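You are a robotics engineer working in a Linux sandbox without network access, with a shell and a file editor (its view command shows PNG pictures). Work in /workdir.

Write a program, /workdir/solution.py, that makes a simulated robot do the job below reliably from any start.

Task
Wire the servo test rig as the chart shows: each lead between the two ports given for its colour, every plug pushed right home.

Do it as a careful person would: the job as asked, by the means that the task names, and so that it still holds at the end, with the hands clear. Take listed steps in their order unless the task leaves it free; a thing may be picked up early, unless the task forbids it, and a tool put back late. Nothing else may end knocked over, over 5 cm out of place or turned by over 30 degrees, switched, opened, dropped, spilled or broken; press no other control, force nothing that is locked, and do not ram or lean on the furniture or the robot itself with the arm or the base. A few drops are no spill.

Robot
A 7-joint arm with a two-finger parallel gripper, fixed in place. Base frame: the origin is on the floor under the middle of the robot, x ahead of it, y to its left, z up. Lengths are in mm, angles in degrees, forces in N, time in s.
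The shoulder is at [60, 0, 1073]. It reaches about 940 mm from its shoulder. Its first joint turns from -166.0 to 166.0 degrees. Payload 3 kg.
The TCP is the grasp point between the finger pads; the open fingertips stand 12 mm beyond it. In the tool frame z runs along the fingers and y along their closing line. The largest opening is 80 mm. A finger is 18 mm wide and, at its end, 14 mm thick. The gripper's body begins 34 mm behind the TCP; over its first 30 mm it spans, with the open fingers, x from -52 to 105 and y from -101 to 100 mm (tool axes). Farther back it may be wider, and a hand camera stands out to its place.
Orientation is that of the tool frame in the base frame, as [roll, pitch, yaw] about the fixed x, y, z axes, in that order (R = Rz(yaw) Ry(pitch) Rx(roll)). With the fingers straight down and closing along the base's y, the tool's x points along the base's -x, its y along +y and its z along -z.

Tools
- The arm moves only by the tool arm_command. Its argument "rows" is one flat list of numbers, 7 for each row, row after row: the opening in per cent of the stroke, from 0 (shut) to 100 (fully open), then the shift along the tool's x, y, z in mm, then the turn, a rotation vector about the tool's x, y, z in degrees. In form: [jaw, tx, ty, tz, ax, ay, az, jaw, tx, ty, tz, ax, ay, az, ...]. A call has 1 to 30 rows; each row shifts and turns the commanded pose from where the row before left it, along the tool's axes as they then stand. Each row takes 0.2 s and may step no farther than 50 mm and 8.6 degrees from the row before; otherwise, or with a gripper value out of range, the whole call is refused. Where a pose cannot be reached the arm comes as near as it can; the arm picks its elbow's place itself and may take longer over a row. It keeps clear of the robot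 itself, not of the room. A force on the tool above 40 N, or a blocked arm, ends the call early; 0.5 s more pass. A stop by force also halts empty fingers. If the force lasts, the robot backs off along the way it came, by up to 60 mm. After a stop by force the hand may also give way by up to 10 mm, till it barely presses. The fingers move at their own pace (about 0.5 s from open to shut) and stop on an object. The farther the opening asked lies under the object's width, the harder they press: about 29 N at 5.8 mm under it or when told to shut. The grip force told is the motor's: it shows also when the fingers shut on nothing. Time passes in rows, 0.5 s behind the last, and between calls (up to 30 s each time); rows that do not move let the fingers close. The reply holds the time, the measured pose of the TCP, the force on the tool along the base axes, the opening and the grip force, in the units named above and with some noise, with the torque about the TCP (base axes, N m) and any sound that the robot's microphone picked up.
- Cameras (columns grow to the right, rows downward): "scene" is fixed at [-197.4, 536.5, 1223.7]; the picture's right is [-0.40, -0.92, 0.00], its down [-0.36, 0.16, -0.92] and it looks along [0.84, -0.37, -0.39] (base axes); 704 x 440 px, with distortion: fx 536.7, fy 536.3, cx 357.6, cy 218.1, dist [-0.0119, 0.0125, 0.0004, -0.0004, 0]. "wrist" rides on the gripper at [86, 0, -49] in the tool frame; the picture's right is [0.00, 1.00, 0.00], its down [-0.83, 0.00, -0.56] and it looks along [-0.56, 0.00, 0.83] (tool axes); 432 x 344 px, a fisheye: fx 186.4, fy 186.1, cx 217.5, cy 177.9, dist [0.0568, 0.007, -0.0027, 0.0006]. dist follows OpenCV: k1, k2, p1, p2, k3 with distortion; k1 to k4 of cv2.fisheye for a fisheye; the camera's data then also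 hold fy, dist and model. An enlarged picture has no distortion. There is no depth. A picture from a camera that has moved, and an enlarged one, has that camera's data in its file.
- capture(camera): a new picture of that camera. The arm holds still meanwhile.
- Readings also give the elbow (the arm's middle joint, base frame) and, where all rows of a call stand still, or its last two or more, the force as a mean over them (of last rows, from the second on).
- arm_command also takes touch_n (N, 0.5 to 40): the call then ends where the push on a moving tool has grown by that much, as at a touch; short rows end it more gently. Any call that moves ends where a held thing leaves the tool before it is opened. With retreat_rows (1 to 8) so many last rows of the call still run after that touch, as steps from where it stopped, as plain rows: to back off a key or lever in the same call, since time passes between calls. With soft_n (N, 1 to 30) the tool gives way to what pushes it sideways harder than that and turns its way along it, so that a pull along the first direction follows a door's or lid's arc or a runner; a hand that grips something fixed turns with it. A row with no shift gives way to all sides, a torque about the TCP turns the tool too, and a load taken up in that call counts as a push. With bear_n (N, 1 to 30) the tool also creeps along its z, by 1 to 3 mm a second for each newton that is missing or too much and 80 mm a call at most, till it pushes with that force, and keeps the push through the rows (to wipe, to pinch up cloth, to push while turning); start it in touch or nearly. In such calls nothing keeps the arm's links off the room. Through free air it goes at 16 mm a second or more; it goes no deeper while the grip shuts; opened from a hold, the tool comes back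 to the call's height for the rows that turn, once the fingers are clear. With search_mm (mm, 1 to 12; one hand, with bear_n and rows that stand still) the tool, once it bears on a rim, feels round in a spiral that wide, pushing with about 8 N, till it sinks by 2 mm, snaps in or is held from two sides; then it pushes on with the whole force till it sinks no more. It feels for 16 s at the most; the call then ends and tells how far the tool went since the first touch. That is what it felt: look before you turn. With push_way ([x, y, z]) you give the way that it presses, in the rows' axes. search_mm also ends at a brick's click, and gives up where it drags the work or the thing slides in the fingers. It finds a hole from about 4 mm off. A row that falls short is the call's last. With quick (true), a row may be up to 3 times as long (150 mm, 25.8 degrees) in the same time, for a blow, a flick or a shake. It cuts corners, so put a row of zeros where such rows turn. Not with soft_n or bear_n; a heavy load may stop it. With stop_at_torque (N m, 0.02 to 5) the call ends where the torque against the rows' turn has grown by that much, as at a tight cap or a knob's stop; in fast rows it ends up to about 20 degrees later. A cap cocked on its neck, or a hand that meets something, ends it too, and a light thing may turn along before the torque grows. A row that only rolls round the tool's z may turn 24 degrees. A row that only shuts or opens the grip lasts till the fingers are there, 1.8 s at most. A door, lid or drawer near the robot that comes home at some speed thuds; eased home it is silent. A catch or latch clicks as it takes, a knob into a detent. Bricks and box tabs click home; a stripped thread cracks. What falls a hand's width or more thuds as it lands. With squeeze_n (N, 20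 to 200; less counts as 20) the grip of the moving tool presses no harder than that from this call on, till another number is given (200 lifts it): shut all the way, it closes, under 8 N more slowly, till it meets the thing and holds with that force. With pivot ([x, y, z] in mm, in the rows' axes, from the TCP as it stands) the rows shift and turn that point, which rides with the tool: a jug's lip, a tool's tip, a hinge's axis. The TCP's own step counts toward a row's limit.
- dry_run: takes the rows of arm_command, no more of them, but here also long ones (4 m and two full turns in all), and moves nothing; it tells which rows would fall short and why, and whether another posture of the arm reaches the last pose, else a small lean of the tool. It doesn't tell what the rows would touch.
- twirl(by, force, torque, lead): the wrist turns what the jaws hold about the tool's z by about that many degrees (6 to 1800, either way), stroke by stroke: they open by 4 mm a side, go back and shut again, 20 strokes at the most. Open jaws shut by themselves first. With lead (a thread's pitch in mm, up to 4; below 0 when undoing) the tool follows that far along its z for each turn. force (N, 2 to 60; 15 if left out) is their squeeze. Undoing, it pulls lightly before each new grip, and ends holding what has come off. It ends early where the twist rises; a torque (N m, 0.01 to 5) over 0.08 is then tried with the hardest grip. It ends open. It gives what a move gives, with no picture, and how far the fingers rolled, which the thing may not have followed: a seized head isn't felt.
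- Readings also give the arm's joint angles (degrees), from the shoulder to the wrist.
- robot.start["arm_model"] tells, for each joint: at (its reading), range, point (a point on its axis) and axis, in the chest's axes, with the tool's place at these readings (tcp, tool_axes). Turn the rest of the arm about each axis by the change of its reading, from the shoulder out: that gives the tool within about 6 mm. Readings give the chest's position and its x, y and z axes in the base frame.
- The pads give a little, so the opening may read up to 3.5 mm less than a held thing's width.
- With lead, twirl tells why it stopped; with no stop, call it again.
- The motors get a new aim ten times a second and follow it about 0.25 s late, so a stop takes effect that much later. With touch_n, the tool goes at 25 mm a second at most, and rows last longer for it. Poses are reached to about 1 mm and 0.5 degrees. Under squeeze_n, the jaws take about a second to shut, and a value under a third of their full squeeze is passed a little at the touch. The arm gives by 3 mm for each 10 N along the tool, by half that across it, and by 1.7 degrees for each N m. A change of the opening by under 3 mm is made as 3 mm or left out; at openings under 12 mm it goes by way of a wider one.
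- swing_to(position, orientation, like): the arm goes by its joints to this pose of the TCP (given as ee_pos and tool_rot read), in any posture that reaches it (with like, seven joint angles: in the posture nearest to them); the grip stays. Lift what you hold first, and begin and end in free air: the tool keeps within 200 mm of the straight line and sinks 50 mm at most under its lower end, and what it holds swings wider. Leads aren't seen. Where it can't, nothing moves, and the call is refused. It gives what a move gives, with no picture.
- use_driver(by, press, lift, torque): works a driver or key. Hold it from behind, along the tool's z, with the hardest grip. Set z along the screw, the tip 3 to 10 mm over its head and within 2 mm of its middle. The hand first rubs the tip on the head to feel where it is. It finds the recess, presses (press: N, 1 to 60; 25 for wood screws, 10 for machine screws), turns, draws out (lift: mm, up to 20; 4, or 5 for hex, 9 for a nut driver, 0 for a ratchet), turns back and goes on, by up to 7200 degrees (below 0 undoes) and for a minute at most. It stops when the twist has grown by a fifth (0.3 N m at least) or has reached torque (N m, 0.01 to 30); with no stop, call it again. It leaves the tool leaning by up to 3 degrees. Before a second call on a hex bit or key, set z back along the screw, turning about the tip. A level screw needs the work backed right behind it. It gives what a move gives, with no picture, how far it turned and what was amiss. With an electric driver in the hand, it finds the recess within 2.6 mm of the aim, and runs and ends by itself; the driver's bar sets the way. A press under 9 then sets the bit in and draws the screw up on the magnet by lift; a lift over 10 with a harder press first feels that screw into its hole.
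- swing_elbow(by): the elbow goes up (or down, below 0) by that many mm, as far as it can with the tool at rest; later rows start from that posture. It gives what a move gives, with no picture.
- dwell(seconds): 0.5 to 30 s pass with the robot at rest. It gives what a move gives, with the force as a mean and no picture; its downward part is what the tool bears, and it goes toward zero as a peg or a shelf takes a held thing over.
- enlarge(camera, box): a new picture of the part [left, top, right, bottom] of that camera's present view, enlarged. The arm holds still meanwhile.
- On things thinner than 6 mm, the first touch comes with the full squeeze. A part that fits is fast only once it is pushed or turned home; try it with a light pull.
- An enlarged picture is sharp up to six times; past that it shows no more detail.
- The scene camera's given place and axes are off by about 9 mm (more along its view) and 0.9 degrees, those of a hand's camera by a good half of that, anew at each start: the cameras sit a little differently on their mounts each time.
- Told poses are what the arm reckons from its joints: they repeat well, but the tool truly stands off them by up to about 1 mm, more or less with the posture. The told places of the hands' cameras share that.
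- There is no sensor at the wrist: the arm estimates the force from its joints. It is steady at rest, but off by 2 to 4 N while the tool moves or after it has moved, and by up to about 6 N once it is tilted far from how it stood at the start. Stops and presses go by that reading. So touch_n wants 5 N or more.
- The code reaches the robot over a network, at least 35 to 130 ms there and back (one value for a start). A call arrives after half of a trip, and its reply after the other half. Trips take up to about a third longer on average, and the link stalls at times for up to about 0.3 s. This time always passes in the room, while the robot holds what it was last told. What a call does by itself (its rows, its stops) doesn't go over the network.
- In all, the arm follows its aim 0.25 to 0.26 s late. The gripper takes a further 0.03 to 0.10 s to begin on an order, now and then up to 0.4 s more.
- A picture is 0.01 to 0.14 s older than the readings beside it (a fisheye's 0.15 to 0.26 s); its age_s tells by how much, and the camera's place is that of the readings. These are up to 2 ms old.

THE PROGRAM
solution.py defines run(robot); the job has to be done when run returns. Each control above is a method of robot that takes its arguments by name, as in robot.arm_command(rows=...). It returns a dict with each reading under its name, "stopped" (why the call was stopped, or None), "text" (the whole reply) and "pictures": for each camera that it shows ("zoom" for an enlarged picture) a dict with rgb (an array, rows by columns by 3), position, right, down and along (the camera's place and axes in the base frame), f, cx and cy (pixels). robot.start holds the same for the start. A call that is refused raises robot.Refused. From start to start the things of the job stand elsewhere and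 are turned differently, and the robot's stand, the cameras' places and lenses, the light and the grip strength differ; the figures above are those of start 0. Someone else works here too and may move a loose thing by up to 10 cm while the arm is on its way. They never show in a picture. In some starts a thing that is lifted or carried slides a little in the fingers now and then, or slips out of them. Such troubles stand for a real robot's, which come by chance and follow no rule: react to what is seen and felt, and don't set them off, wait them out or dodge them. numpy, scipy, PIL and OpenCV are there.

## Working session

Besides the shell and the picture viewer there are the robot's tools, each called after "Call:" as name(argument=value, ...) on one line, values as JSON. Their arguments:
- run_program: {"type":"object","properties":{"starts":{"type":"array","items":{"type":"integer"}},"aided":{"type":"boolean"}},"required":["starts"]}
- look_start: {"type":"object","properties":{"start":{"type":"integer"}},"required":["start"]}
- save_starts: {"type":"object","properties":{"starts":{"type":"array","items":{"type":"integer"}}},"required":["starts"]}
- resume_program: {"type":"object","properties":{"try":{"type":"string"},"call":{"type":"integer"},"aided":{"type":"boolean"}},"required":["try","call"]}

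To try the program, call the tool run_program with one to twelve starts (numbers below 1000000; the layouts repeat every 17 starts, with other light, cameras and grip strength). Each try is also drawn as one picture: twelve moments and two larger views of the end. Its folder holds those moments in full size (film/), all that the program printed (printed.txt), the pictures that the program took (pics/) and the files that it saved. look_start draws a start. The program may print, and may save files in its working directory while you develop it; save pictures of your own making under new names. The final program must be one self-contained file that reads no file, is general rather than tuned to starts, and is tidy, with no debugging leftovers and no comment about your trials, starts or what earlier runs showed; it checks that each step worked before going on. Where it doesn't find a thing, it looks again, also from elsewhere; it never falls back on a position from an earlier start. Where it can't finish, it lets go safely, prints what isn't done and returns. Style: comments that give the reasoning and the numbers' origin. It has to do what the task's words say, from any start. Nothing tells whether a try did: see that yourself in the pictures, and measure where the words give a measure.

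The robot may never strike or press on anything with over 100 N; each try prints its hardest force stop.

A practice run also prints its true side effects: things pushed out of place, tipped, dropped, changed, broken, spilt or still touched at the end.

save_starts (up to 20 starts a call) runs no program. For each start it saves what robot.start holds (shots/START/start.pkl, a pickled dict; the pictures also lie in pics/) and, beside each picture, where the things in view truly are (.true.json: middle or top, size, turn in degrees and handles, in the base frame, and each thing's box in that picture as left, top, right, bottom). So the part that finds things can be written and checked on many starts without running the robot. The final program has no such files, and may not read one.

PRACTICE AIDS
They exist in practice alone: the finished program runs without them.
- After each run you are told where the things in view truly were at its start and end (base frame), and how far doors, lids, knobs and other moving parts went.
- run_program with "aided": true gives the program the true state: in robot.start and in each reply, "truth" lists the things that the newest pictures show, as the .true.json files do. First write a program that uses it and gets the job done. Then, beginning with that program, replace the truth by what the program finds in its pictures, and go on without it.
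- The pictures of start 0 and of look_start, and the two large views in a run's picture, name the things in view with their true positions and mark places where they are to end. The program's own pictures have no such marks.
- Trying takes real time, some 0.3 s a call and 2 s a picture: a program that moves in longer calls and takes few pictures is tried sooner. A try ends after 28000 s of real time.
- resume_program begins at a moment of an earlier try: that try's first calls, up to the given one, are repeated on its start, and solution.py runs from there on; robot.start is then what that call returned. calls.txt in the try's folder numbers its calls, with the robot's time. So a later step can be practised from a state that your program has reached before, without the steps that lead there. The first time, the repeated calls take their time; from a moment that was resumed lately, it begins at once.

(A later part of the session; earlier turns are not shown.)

View /workdir/v/a.png

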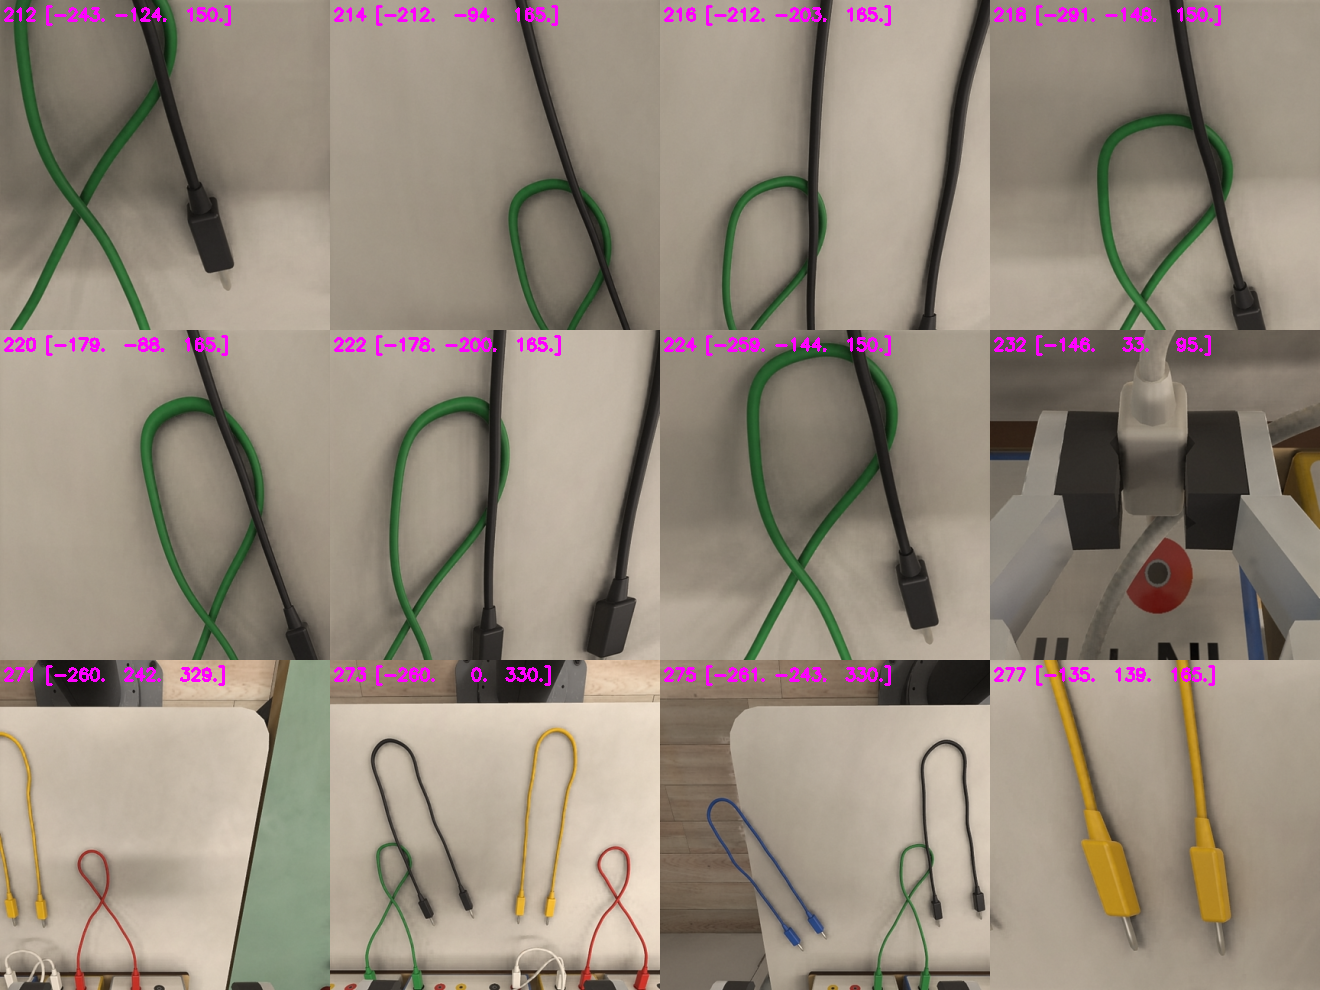

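```bash
cd /workdir; ls; wc -l src/*; cat src/30_arm.py
```

```text
dev
fin.sh
final_017.py
final_022.py
final_030.py
mk.sh
pics
runs
shots
solution.py
src
src_009
src_016
start0
v
  101 src/10_head.py
   69 src/20_view.py
  189 src/30_arm.py
  162 src/40_rig.py
   48 src/45_chart.py
  254 src/50_plug.py
   47 src/60_clutter.py
  243 src/70_grasp.py
  454 src/80_job.py
 1567 total
# --------------------------------------------------------------------- arm

ROW_TIME = 0.2
ROW_TURN = 8.0                           # a row may turn 8.6 degrees
ROWS_PER_CALL = 30
# From the arm's model: the wrist's centre lies 207 behind the TCP and 88 beside the
# tool's axis. It is 212 from the shoulder with the elbow folded, and 719 with it straight.
WRIST_BACK, WRIST_ASIDE = 207.0, 88.0
LEAST_STRETCH, MOST_STRETCH = 225.0, 702.0


def pose(place, heading=0.0, tilt=0.0):
    """A hand pose. The fingers point down and close across `heading`, with the
    camera behind them; `tilt` leans the hand back, toward the camera's side."""
    return np.array([*place, heading, tilt], float)


def tool_axes(hand):
    return turn("ZY", [hand[3], 180.0 - hand[4]])


class Arm:
    """Moves, readings and pictures, all in one working frame."""

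    def __init__(self, robot):
        self.robot = robot
        self.frame, self.mount = Frame(), NO_MOUNT_ERROR
        self.reply = robot.start
        self.gap = robot.start["opening"]
        self.shoulder_in_base = np.add(robot.start["chest position"], robot.start["arm_model"]["point"][0])
        self.aim = self.measured()
        self.lens = robot.start["pictures"]["wrist"]
        camera = View(self.lens, self.frame)
        self.camera_place = (camera.place - self.place) @ self.axes
        self.camera_axes = self.axes.T @ camera.axes

    def measured(self):
        return np.array(self.reply["ee_pos"], float), turn("xyz", self.reply["tool_rot"])

    @property
    def place(self):
        return self.frame.inward(self.reply["ee_pos"])

    @property
    def axes(self):
        return self.frame.axes.T @ self.measured()[1]

    @property
    def force(self):
        return np.array(self.reply.get("mean force", self.reply["force"])) @ self.frame.axes

    @property
    def opening(self):
        return self.reply["opening"]

    @property
    def twist(self):
        """The third joint's angle. As the elbow wanders, this joint and the first
        wind up against each other, till one of them runs out of range."""
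        return abs(self.reply["joint angles"][2])

    @property
    def shoulder(self):
        return self.frame.inward(self.shoulder_in_base)

    @property
    def hand(self):
        """The commanded pose."""
        place, axes = self.frame.inward(self.aim[0]), self.frame.axes.T @ self.aim[1]
        tilt = np.degrees(np.arctan2(-axes[2, 0], -axes[2, 2]))
        return pose(place, self.unwound(place, bearing(axes[:, 1]) - 90.0), tilt)

    def unwound(self, place, heading):
        """The heading counted so that the last joint (-209 to 119, so centred
        45 degrees off the line from the shoulder) gets there inside its range."""
        middle = bearing(place - self.shoulder) + 45.0
        return middle + wrap(heading - middle)

    def stretch(self, hand):
        """How far the wrist's centre is from the shoulder in this pose."""
        along = tool_axes(hand)[:, 2]
        to_wrist = hand[:3] - WRIST_BACK * along - self.shoulder
        return np.hypot(to_wrist @ along, np.linalg.norm(np.cross(to_wrist, along)) - WRIST_ASIDE)

    def viewpoint(self, camera, heading=0.0, tilt=0.0):
        """The hand pose that puts the camera at this place, or as near as the arm reaches."""
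        hand = pose(camera, heading, tilt)
        hand[:3] -= tool_axes(hand) @ self.camera_place
        return self.in_reach(hand)

    def reaches(self, hand):
        return LEAST_STRETCH < self.stretch(hand) < MOST_STRETCH

    def in_reach(self, hand):
        """The pose, moved toward the shoulder or away from it if it cannot be reached."""
        outward = np.r_[direction(bearing(hand[:3] - self.shoulder)), 0, 0]
        moved = (hand + side * step * outward for step in range(0, 400, 3) for side in (1, -1))
        return next(filter(self.reaches, moved), hand)

    def send(self, rows, **options):
        """Runs rows; false if they were stopped."""
        for first in range(0, len(rows), ROWS_PER_CALL):
            part = np.array(rows[first:first + ROWS_PER_CALL], float)
            self.reply = self.robot.arm_command(rows=part.ravel().tolist(), **options)
            way = [self.aim]
            for row in part:
                place, axes = way[-1]
                way += [(place + axes @ step[1:4], axes @ Rotation.from_rotvec(step[4:], degrees=True).as_matrix())
                        for step in np.linspace(0, 1, 41)[1:, None] * row]
            # The next rows count from the end of these; after a touch, from as far along
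            # them as the tool got; after other stops and presses, from where the tool is.
            place, axes = self.measured()
            if "on the row's line" in self.reply["text"]:
                self.aim = min(way, key=lambda w: np.sum((w[0] - place) ** 2) + 1e3 * np.sum((w[1] - axes) ** 2))
            elif self.reply["stopped"] or "bear_n" in options or "commanded pose" in self.reply["text"]:
                self.aim = place, axes
            else:
                self.aim = way[-1]
            if self.reply["stopped"]:
                return False
        return True

    def still(self, count):
        return [[100.0 * self.gap / STROKE, 0, 0, 0, 0, 0, 0]] * count

    def go(self, *hands, speed=200.0, gap=None, settle=0, **options):
        """Goes through the poses on straight lines; true if it got to the last."""
        if gap is not None:
            self.gap = gap
        rows, last = [], self.hand
        place, axes = last[:3], self.frame.axes.T @ self.aim[1]
        for hand in hands:
            hand = pose(hand[:3], self.unwound(hand[:3], hand[3]), hand[4])
            steps = max(np.linalg.norm(hand[:3] - last[:3]) / (speed * ROW_TIME),
                        (np.linalg.norm(hand[3:] - last[3:]) + abs(np.degrees(axes[2, 1]))) / ROW_TURN, 1)
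            for between in np.linspace(last, hand, int(np.ceil(steps)) + 1)[1:]:
                next_axes = tool_axes(between)
                spin = Rotation.from_matrix(axes.T @ next_axes).as_rotvec(degrees=True)
                rows.append([100.0 * self.gap / STROKE, *((between[:3] - place) @ axes), *spin])
                place, axes = between[:3], next_axes
            last = hand
        return self.send(rows + self.still(settle), **options) and np.linalg.norm(self.place - place) < 6.0

    def rest_at(self, *hands, **options):
        """Goes to a pose in free air and comes to rest. There the tool stands within a
        millimetre of its aim, which puts right what a press has left unknown of it."""
        arrived = self.go(*hands, settle=3, **options)
        place, axes = self.measured()
        miss = Rotation.from_matrix(self.aim[1].T @ axes).as_rotvec(degrees=True)
        trust = 1.0 if np.linalg.norm(place - self.aim[0]) > 2.5 or np.linalg.norm(miss) > 1.0 else 0.3
        self.aim = (self.aim[0] + trust * (place - self.aim[0]),
                    self.aim[1] @ Rotation.from_rotvec(trust * miss, degrees=True).as_matrix())
        return arrived

    def straighten(self):
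        """Brings the arm back into one upright plane, the hand staying where it is."""
        place, axes = self.aim
        azimuth = bearing(place - self.shoulder_in_base)
        like = [azimuth, 0, 0, 130, 0, 60, wrap(azimuth - self.frame.yaw - self.hand[3])]
        try:
            self.reply = self.robot.swing_to(position=place.tolist(), like=np.array(like).tolist(),
                                             orientation=Rotation.from_matrix(axes).as_euler("xyz", True).tolist())
        except self.robot.Refused:
            return                       # nothing has moved, and the old posture may still serve
        if self.reply["stopped"]:
            self.aim = self.measured()

    def grip(self, gap):
        self.gap = gap
        return self.send(self.still(1))

    def capture(self, camera="wrist"):
        picture = self.robot.capture(camera=camera)["pictures"][camera]
        return View(picture, self.frame, self.mount if camera == "wrist" else NO_MOUNT_ERROR)

    def zoom(self, points):
        """An enlarged picture from the hand camera that takes in these points."""
        axes = self.axes @ self.camera_axes
        lens = dict(self.lens, position=self.place + self.axes @ self.camera_place,
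                    right=axes[:, 0], down=axes[:, 1], along=axes[:, 2])
        uv = View(lens, Frame(), self.mount).project(np.reshape(points, (-1, 3)))
        size = np.array(self.lens["rgb"].shape[1::-1])
        # A box under a sixth of the picture's width would show no more detail.
        half = np.clip((uv.max(0) - uv.min(0)) / 2, size[0] / 12, size / 2)
        middle = np.clip((uv.max(0) + uv.min(0)) / 2, half, size - half)
        box = np.round([*(middle - half), *(middle + half)]).astype(int).tolist()
        return View(self.robot.enlarge(camera="wrist", box=box)["pictures"]["zoom"], self.frame, self.mount)
```

```bash
cd /workdir; cat src/80_job.py
```

```text
# --------------------------------------------------------------------- job

SURVEY_X = (-260.0, -330.0, -190.0)      # each new search looks from another of these
SURVEY_Y = (270.0, 0.0, -270.0)
TRAVEL_Z = 88.0                          # the fingertips then pass 27 over the seated plugs
CLEAR_Z = 240.0                          # no plugged lead reaches higher
HOIST_Z = HANG_HEIGHT + 75.0             # the free plug then passes over plugged leads
SNAG_N = 10.0                            # the force reading wanders by up to 6 N
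PUSH_N = 30.0                            # push fits take up to 24 N, plus that error
HELD_OPENING = (9.5, 16.2)               # in the soft pads the body reads 11.1, or 15.4 edge to edge
EMPTY_OPENING = 1.5                      # under this not even a cable is held
SOCKET_GAP = 19.0                        # opened so far, the fingers fit between plugs 34 apart
HOME_SLACK = 2.0                         # the picture tells a plug's depth to within 1.5
TRIES_PER_LEAD, ROUNDS = 7, 6


class Job:
    def __init__(self, arm):
        self.arm = arm
        self.wiring = {}
        self.filled = set()              # sockets with a plug in them
        self.snapped = set()             # those of them where it was heard to snap home
        self.home = set()                # those where it was also seen to be right in
        self.lying = {}                  # for each colour, the (pose, score) of its loose plugs
        self.tried = np.empty((0, 5))    # the hand's poses in all grasps so far
        self.felt = np.empty((0, 3))     # where the fingertips met something that was not seen

    def empty_ports(self, colour):
        return [port for port in self.wiring[colour] if port not in self.filled]

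    def note_empty(self, port):
        for ports in (self.filled, self.snapped, self.home):
            ports.discard(port)

    def unfinished(self):
        return [colour for colour in COLOURS if not self.wiring or not self.home.issuperset(self.wiring[colour])]

    def setback(self, colour, what):
        print(f"{self.arm.reply['time_s']:.0f} s: a {colour} plug {what}.")

    # ---- looking

    def look_from(self, hand):
        """Takes the empty hand to a pose for a picture."""
        arm = self.arm
        # The arm can be straightened only high up, so from low poses it has to be worth the detour.
        if arm.twist > (25 if hand[2] > CLEAR_Z else 70):
            if arm.rest_at(arm.in_reach(pose([-185, hand[1], CLEAR_Z + 20])), gap=STROKE):
                print("straighten", arm.reply["joint angles"])  # DEV
                arm.straighten()
        if not arm.rest_at(hand, gap=STROKE) and arm.reply["stopped"]:
            print("look stopped", arm.place, arm.reply["stopped"])  # DEV
            self.slacken()
            self.let_go()
            arm.rest_at(hand, gap=STROKE)

    def survey(self, colours, near_y, x=SURVEY_X[0], thorough=False):
        """Looks over the table from high up for the loose plugs of these colours."""
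        fits = {colour: [] for colour in colours}
        first = float(np.clip(near_y, SURVEY_Y[-1], SURVEY_Y[0]))
        for y in [first] + sorted((y for y in SURVEY_Y if abs(y - first) > 30), key=lambda y: abs(y - first)):
            self.look_from(self.arm.viewpoint([x, 0.9 * y, 330], 0, -12))
            view = self.arm.zoom([[-380, y, 0], [0, y, 0], [-190, y - 200, 0], [-190, y + 200, 0]])
            ys = np.arange(max(y - 190, TABLE_Y[0]), min(y + 190, TABLE_Y[1]))
            for colour in colours:
                # Many patches of light stand out from the table more than a white plug does.
                found = find_plugs([view], colour, np.arange(*TABLE_X), ys, [BODY[2]], 24 if colour == "white" else 8)
                fits[colour] = distinct(fits[colour] + found)
            # Shadows and the light between them can pass for black and white plugs, but not so well.
            if not thorough and all(sum(score > 0.68 for _, score in fits[colour]) >= len(self.empty_ports(colour))
                                    for colour in colours):
                break
        for colour in colours:
            self.lying[colour] = [fit for fit in fits[colour][:4] if fit[1] > 0.35]
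            print("survey", colour, [(p[[0, 1, 3]].round(), round(s, 2)) for p, s in self.lying[colour]])  # DEV

    def close_views(self, place):
        """Three pictures of a place, from either side and from behind."""
        x, y = place[:2]
        near = min(x - 10, -75.0)        # keeps the fingers, 86 ahead of the camera, off the rig
        box = np.r_[level_grid([x - 50, x + 50], [y - 50, y + 50], 0),
                    level_grid([x - 30, x + 30], [y - 35, y + 35], 45)]
        views = []
        for camera in ([near, y + 55, 165], [near, y - 55, 165], [near - 80, y, 150]):
            self.look_from(self.arm.viewpoint(camera))
            views.append(self.arm.zoom(box))
        return views

    def inspect(self, colour, rough, recentre=2):
        """Measures a loose plug and all round it; gives the grasp to use, or None."""
        views = self.close_views(rough)
        xs, ys = (rough[i] + np.arange(-48, 49.0) for i in (0, 1))
        plugs = [(c, plug, score) for c in COLOURS
                 for plug, score in find_plugs(views, c, xs, ys, (6, 11, 16, 22, 30), 5 if c == colour else 3)]
        mine = [(np.linalg.norm(plug[:2] - rough[:2]) / 100 - score, i)
                for i, (c, plug, score) in enumerate(plugs) if c == colour and score > 0.42]
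        print("close", [(c, p, round(s, 2)) for c, p, s in plugs if s > 0.3])  # DEV
        if not mine:
            return None
        _, plug, score = plugs.pop(min(mine)[1])
        if recentre and np.linalg.norm(plug[:2] - rough[:2]) > 22:
            return self.inspect(colour, plug, recentre - 1)
        others = [(c, other) for c, other, other_score in plugs if other_score > 0.48]
        cables = cables_near(views, plug[:3], others + [(colour, plug)])
        own = cables.pop(colour)
        loose = np.concatenate([self.felt] + [plug_surface(other) for _, other in others])
        grasp = plan_grasp(self.arm, plug, self.empty_ports(colour), self.filled, loose,
                           own, np.concatenate(list(cables.values())), self.tried)
        if grasp:
            grasp.cost += 25.0 * max(0.53 - score, 0)         # a poor fit may be no plug at all
        note("inspect", colour=colour, plug=plug, others=others, own=own, cables=cables, port=self.empty_ports(colour), seated=set(self.filled), grasp=grasp and vars(grasp))  # DEV
        if grasp: print("grasp", grasp.along, grasp.askew, grasp.hand.round(), "cost %.1f" % grasp.cost, "SWEEP" * int(grasp.sweep.any()), "back %.0f" % np.linalg.norm(grasp.back) * int(grasp.back.any()), grasp.final)  # DEV
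        return grasp

    def choose_grasp(self, colour):
        """Inspects the likeliest plugs of a lead till one is easy to take; gives the best grasp, or None."""
        grasps = []
        for plug, _ in self.lying[colour]:
            grasp = self.inspect(colour, plug)
            grasps += [grasp] if grasp else []
            if grasp and grasp.cost < 1.5:
                break
        return min(grasps, key=lambda g: g.cost, default=None)

    def check(self, port):
        """Looks at a socket and notes its state. Gives how far its plug stands out, or None."""
        self.look_from(self.arm.in_reach(pose([-35, PORT_Y[port], TRAVEL_Z + 12])))
        out = standing_out(self.arm.zoom(PORTS[port] + [[10, 25, 0], [-55, -25, 0]]), port)
        print("out", port, out)  # DEV
        note("seated", colour=[c for c in COLOURS if port in self.wiring[c]][0], port=port, out=out)  # DEV
        if out is None:
            self.note_empty(port)
            return None
        self.filled.add(port)
        self.home.discard(port)
        if port in self.snapped and out < HOME_SLACK:
            self.home.add(port)
        return out

    # ---- handling loose plugs

    def holding(self):
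        return HELD_OPENING[0] < self.arm.opening < HELD_OPENING[1]

    def take(self, grasp):
        """Carries out a grasp and lifts the plug; true if something is in the fingers."""
        arm, hand = self.arm, grasp.hand
        over = hand + [0, 0, grasp.contact[2] + BODY[2] + 1.2 - grasp.floor, 0, 0]
        aside = over + [*grasp.sweep, 0, 0]
        arm.go(arm.in_reach(pose([*aside[:2], max(TRAVEL_Z, arm.hand[2])], *hand[3:])),
               gap=0 if grasp.sweep.any() else grasp.gap)
        down = arm.go(aside + [0, 0, 12, 0, 0], speed=100)
        if down and grasp.sweep.any():
            down = arm.go(aside, over, speed=25, touch_n=SNAG_N)
            arm.grip(grasp.gap)
        if down:
            down = arm.go(hand, speed=25, touch_n=SNAG_N)
        print("down", arm.place - hand[:3], arm.force, arm.reply["stopped"])  # DEV
        if np.linalg.norm(arm.place - hand[:3]) > 5.0:
            tips = [[0, side * (arm.opening + FINGER_THICKNESS) / 2, FINGERTIP] for side in (-1, 1)]
            self.felt = np.r_[self.felt, arm.place + tips @ arm.axes.T]
            return False
        if not down:
            # A fingertip stands on a cable. Just over it, the pads still cover the body's upper half.
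            hand[2] = arm.place[2] + 0.5
            arm.go(hand)
        if not arm.grip(0):
            hand[2] += 1.5
            arm.go(hand)
            arm.grip(0)
        print("shut", arm.opening, arm.reply["finger_force"], arm.force)  # DEV
        if arm.opening < EMPTY_OPENING:
            return False
        self.felt = np.empty((0, 3))
        free = hand + [*grasp.back[:2], 5, 0, 0]
        # Drawing back further while rising keeps the pin off the rig and sheds what lies across it.
        top = free[:2] - 12.0 * direction(hand[3])[:2] * (abs(wrap(hand[3])) < 90)
        lifted = arm.go(hand + [0, 0, 3, 0, 0], arm.in_reach(free), arm.in_reach(pose([*top, TRAVEL_Z], *hand[3:])),
                        speed=25, touch_n=SNAG_N)
        print("lifted", lifted, arm.opening, arm.force)  # DEV
        return arm.opening > EMPTY_OPENING and (lifted or self.slacken())

    def slacken(self):
        """After a snag, goes toward the pull and close to the rig, where a plugged
        lead hangs slack and slips off. True if the hand got there."""
        arm = self.arm
        hand, pull = arm.hand, arm.force[:2] / (np.linalg.norm(arm.force[:2]) + 3.0)
        slack = pose([-65, np.clip(hand[1] + 80 * pull[1], -300, 300), TRAVEL_Z], *hand[3:])
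        print("slacken", arm.place, arm.force, arm.opening)  # DEV
        return arm.go(arm.in_reach(slack), speed=100, touch_n=2 * SNAG_N)

    def let_go(self):
        """Opens the fingers and rises clear. A cable that has caught on them is felt, and
        is shed by slackening it, with the fingers shut or wide open, or at last by a firmer pull."""
        arm = self.arm
        for gap, limit in ((min(max(arm.opening, 12.0) + 8.0, STROKE), SNAG_N), (5.0, SNAG_N),
                           (STROKE, SNAG_N), (30.0, PUSH_N)):
            arm.grip(gap)
            hand = arm.hand
            if arm.go(arm.in_reach(pose([*hand[:2], max(hand[2], TRAVEL_Z)], *hand[3:])),
                      arm.in_reach(pose([min(hand[0], -130), hand[1], CLEAR_Z], hand[3])), speed=100, touch_n=limit):
                return
            print("caught", arm.place, arm.force)  # DEV
            self.slacken()

    def set_down(self):
        """Lowers what is held, if anything, where it is and lets go."""
        arm = self.arm
        if arm.gap == 0 and arm.opening > EMPTY_OPENING:
            arm.go(pose([*arm.hand[:2], 18.0], *arm.hand[3:]), speed=100, touch_n=SNAG_N)
        self.let_go()

    def room_below(self, y):
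        """The free room round a part of the table, seen from where the hand is."""
        self.arm.send(self.arm.still(2))
        reach = 0.45 * self.arm.place[2] + 50
        return free_room(self.arm.zoom(level_grid([TABLE_X[0], -70], [y - reach, y + reach], 0)), self.arm.shoulder)

    def lay_down(self, colour, tilt):
        """Lays the held plug, which is level at this tilt, on a free place nearby, pointing at the rig."""
        arm, tilt = self.arm, np.clip(tilt, -15, 15)
        lookout = arm.in_reach(pose([-190, np.clip(arm.hand[1], -300, 300), 200], 0, tilt))
        if arm.opening > EMPTY_OPENING and arm.go(lookout, speed=100, touch_n=SNAG_N):
            spots = level_grid(np.arange(-290, -105, 5), np.arange(-340, 341, 5), 0).reshape(-1, 3)
            merit = (np.minimum(self.room_below(arm.hand[1])(spots), ROOM_WANTED)
                     - 0.08 * np.linalg.norm(spots[:, :2] - arm.hand[:2], axis=1))
            for port in self.filled.intersection(self.wiring[colour]):
                merit -= np.maximum(np.linalg.norm(spots - PORTS[port], axis=1) - 0.7 * CABLE_LENGTH, 0)
            arm.go(arm.in_reach(pose([*spots[merit.argmax(), :2], 70], 0, tilt)), speed=100, touch_n=SNAG_N)
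        print("laid", arm.hand, arm.reply["stopped"])  # DEV
        self.set_down()

    def hoist(self):
        """Lifts a lead by the plug that is held, clear of all others (dragged sideways
        it would hook them). True if it hangs free."""
        arm = self.arm
        # A plugged lead that lies across the cable is lifted with it. Away from the
        # rig it comes taut; close to the rig it has the slack to slide down.
        for x in (np.clip(arm.hand[0], -225, -95), -50):
            hand = arm.hand
            if self.holding() and arm.go(arm.in_reach(pose([*hand[:2], TRAVEL_Z + 30], hand[3])),
                                         arm.in_reach(pose([x, hand[1], HOIST_Z])), speed=100, touch_n=SNAG_N):
                return self.holding()
            print("hoist failed", arm.place, arm.force, arm.opening, arm.reply["stopped"])  # DEV
            self.slacken()
        return False

    def lay_out(self, colour):
        """Lays the held lead out before its sockets. Gives the socket for the held plug."""
        arm, ports = self.arm, self.wiring[colour]

        def hanging_over(spot, height):
            return arm.in_reach(pose([spot[0] + HANG_BACK, spot[1], height]))

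        if not self.hoist():
            return min(ports, key=lambda port: abs(PORT_Y[port] - arm.hand[1]))
        port, landing, bend = plan_layout(self.room_below(PORT_Y[ports].mean()), ports)
        print("layout", port, landing[:2], bend[:2].round())  # DEV
        note("layout", colour=colour, port=port, landing=landing, bend=bend)  # DEV
        arm.go(hanging_over(landing, HOIST_Z), speed=60, settle=5)
        at_bend = max(HANG_HEIGHT - np.linalg.norm(bend - landing), TRAVEL_Z)
        arm.go(hanging_over(landing, HANG_HEIGHT), hanging_over(bend, at_bend), speed=60)
        return port

    # ---- at the sockets

    def carry(self, colour, port, home):
        """Takes the held plug before a socket, feeling for a snag all the way.
        True if it is still in the fingers there, and of the right colour."""
        arm, start, end = self.arm, self.arm.hand, home - [STAND_OFF, 0, 0, 0, 0]
        way = (pose([min(start[0], -110.0), *start[1:3]], *start[3:]), pose([-110.0, end[1], TRAVEL_Z], *end[3:]),
               pose([*end[:2], TRAVEL_Z - 10], *end[3:]), end)
        if not (arm.go(*way, speed=100, settle=2, touch_n=SNAG_N) and self.holding()):
            print("carry failed", arm.place, arm.force, arm.opening, arm.reply["stopped"])  # DEV
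            return False
        plug = seated_plug(port, STAND_OFF)
        view = arm.zoom(plug[:3] + 28 * np.r_[np.eye(3), -np.eye(3)])
        note("held", colour=colour, plug=plug, expected=plug + [*(arm.place - arm.hand[:3]), 0, 0, 0])  # DEV
        return any(colour_of(view, seated_plug(port, STAND_OFF + slid)) == colour for slid in (0, 10))

    def press(self, port, **options):
        """Presses the held plug into a socket; true if it is heard to snap home."""
        arm = self.arm
        arm.send(arm.still(10), bear_n=PUSH_N, push_way=arm.axes[0].tolist(), **options)
        print("search" if options else "bear", arm.place - self.dev_home[:3], arm.force, arm.reply.get("heard"), arm.reply["stopped"])  # DEV
        heard = "snap" in str(arm.reply.get("heard"))
        if heard:
            self.snapped.add(port)
        return heard

    def push_in(self, port, home):
        """Pushes the held plug into the socket before it, `home` being the hand's pose
        at the end. True if the pin is in the hole, if maybe not all the way."""
        arm = self.arm
        self.dev_home = home  # DEV
        # The catch begins 6 before home. The pin's spring takes some 7 N on entering; more is the panel.
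        arm.go(home - [7, 0, 0, 0, 0], speed=12, touch_n=12)
        print("entered %.1f" % (17 + arm.place[0] - home[0]), arm.place - home[:3], arm.force, bool(arm.reply["stopped"]))  # DEV
        mouth = min(arm.place[0], home[0] - PIN_LENGTH)
        if not arm.reply["stopped"] and self.press(port):
            return True
        for _ in range(3):
            before = arm.place[0]
            if self.press(port, search_mm=5) or (arm.place[0] > mouth + 3 and self.press(port)):
                return True
            if arm.place[0] < before + 1.5:
                break
        # Less than half in, the pin would not bear the plug; much deeper than it is long, it is no pin.
        deep = 0.45 * PIN_LENGTH < arm.place[0] - mouth < 1.5 * PIN_LENGTH
        # A hand that has strayed wider than the search has skidded over the panel.
        return deep and np.linalg.norm(arm.place[1:] - home[1:3]) < 6.0

    def leave_socket(self):
        self.arm.grip(max(SOCKET_GAP, self.arm.opening + 5.5))
        # Backward, because a press may leave the aim some millimetres deep in the panel.
        self.arm.go(self.arm.hand + [-7, 0, 16, 0, 0], self.arm.hand + [-20, 0, 40, 0, 0], speed=90)

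    def grip_at_socket(self, port, out):
        """Takes hold of a plug that stands in its socket."""
        # Leaning the hand back gives the arm more reach.
        hands = [Grasp(seated_plug(port, out), -4, 0, tilt, PORT_Z - 5.0).hand for tilt in (0, 5, 10, 15, 20)]
        hand = next(filter(self.arm.reaches, hands), hands[-1])
        self.dev_home = hand + [out, 0, 0, 0, 0]  # DEV
        self.arm.go(pose([*hand[:2], TRAVEL_Z + 12], *hand[3:]), gap=SOCKET_GAP)
        if not self.arm.go(hand, speed=25, touch_n=SNAG_N):
            return False
        self.arm.grip(0)
        print("regrip", self.arm.opening)  # DEV
        return self.holding()

    def finish(self, port):
        """Sees that the plug in a socket is right home. One that went in at a slant
        binds; let go, it straightens, and can then be pushed on with a new grip."""
        out = self.check(port)
        for _ in range(3):
            if out is None or port in self.home:
                return
            if self.grip_at_socket(port, out) and not self.press(port):
                self.press(port, search_mm=2)
            self.leave_socket()
            out = self.check(port)

    def plug_in(self, colour, homes):
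        """Takes the held plug to a socket and pushes it in. `homes` holds, for each
        empty socket of its lead, the hand's pose with the plug home there."""
        port = next(iter(homes)) if len(homes) == 1 else self.lay_out(colour)
        if not (self.holding() and self.carry(colour, port, homes[port])):
            self.setback(colour, "did not get to its socket" if self.holding() else "has slipped")
            self.lay_down(colour, homes[port][4])
        elif not self.push_in(port, homes[port]):
            self.setback(colour, f"did not enter {PORT_NAMES[port]}")
            self.arm.rest_at(self.arm.hand - [STAND_OFF, 0, 0, 0, 0], speed=60)
            self.lay_down(colour, homes[port][4])
        else:
            self.leave_socket()
            self.finish(port)

    def replug(self, colour, port):
        """Pulls a plug out of its socket and starts over with it."""
        arm, out = self.arm, self.check(port)
        print("REPLUG", port)  # DEV
        if out is None:
            return
        self.setback(colour, f"is to come out of {PORT_NAMES[port]} again")
        if self.grip_at_socket(port, out):
            home = arm.hand + [out, 0, 0, 0, 0]
            pulled = arm.go(home - [STAND_OFF + 20, 0, 0, 0, 0], speed=15, touch_n=PUSH_N)
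            print("pulled", pulled, arm.place, arm.force, arm.opening, arm.reply["stopped"])  # DEV
            if pulled and self.holding():
                self.note_empty(port)
                self.plug_in(colour, {other: home + [0, PORT_Y[other] - PORT_Y[port], 0, 0, 0]
                                      for other in self.empty_ports(colour)})
                return
        self.let_go()
        self.finish(port)

    # ---- the job

    def connect(self, colour, grasp):
        """One try at one loose plug."""
        self.tried = np.r_[self.tried, [grasp.hand]]
        if not self.take(grasp):
            self.setback(colour, "was not lifted")
            self.set_down()
        elif grasp.final and self.holding():
            self.plug_in(colour, {port: grasp.at_socket(port) for port in self.empty_ports(colour)})
        else:
            self.setback(colour, "is laid down for a better grip")
            self.lay_down(colour, grasp.level_tilt)

    def wire(self, colour):
        """Plugs in both ends of a lead that has just been surveyed."""
        misses = 0
        for attempt in range(TRIES_PER_LEAD):
            ports = self.empty_ports(colour)
            if not ports or misses == len(SURVEY_X):
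                return
            if attempt:
                self.survey([colour], PORT_Y[ports].mean(), SURVEY_X[misses], thorough=misses > 0)
            print("=====", colour, ports)  # DEV
            grasp = self.choose_grasp(colour)
            if grasp:
                self.connect(colour, grasp)
            else:
                misses += 1

    def do(self):
        find_rig(self.arm)
        calibrate(self.arm)
        note("cal", origin=self.arm.frame.origin, yaw=self.arm.frame.yaw, mount=self.arm.mount)  # DEV
        self.wiring = read_chart(self.arm)
        for _ in range(ROUNDS):
            # What a whole round has left undone is begun anew: a plug that will not go home
            # is pulled out, and so is a lone one, by which its other end can be laid out again.
            for colour in self.unfinished():
                for port in sorted(self.filled.intersection(self.wiring[colour])):
                    if port not in self.home or self.empty_ports(colour):
                        self.replug(colour, port)
            waiting = [colour for colour in COLOURS if self.empty_ports(colour)]
            while waiting:
                # Handling one lead shifts others, so the order is planned afresh each time.
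                self.survey(waiting, np.copysign(SURVEY_Y[0], self.arm.place[1]))
                lying = {c: [plug for plug, _ in self.lying[c][:len(self.empty_ports(c))]] for c in waiting}
                colour = plan_order(self.wiring, lying)[0]
                waiting.remove(colour)
                self.wire(colour)
            print("===== check")  # DEV
            for port in range(len(PORTS)):
                self.finish(port)
            if not self.unfinished():
                return

    def withdraw(self):
        """Leaves the hand empty and clear. Till the chart is read, it has only looked from high up."""
        if self.wiring:
            self.set_down()
            self.arm.go(OVERVIEW, gap=STROKE)

    def report(self):
        for colour in self.unfinished():
            ends = " to ".join(PORT_NAMES[port] for port in self.wiring.get(colour, ()))
            print(f"Not done: the {colour} lead ({ends or 'sockets unknown'}).")
        if not self.unfinished():
            print("All six leads are wired, and every plug is seen to be home.")


def run(robot):
    job = Job(Arm(robot))
    for step in (job.do, job.withdraw):
        try:
            step()
        except (GiveUp, robot.Refused) as reason:
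            print("Stopped:", reason)
    job.report()
```

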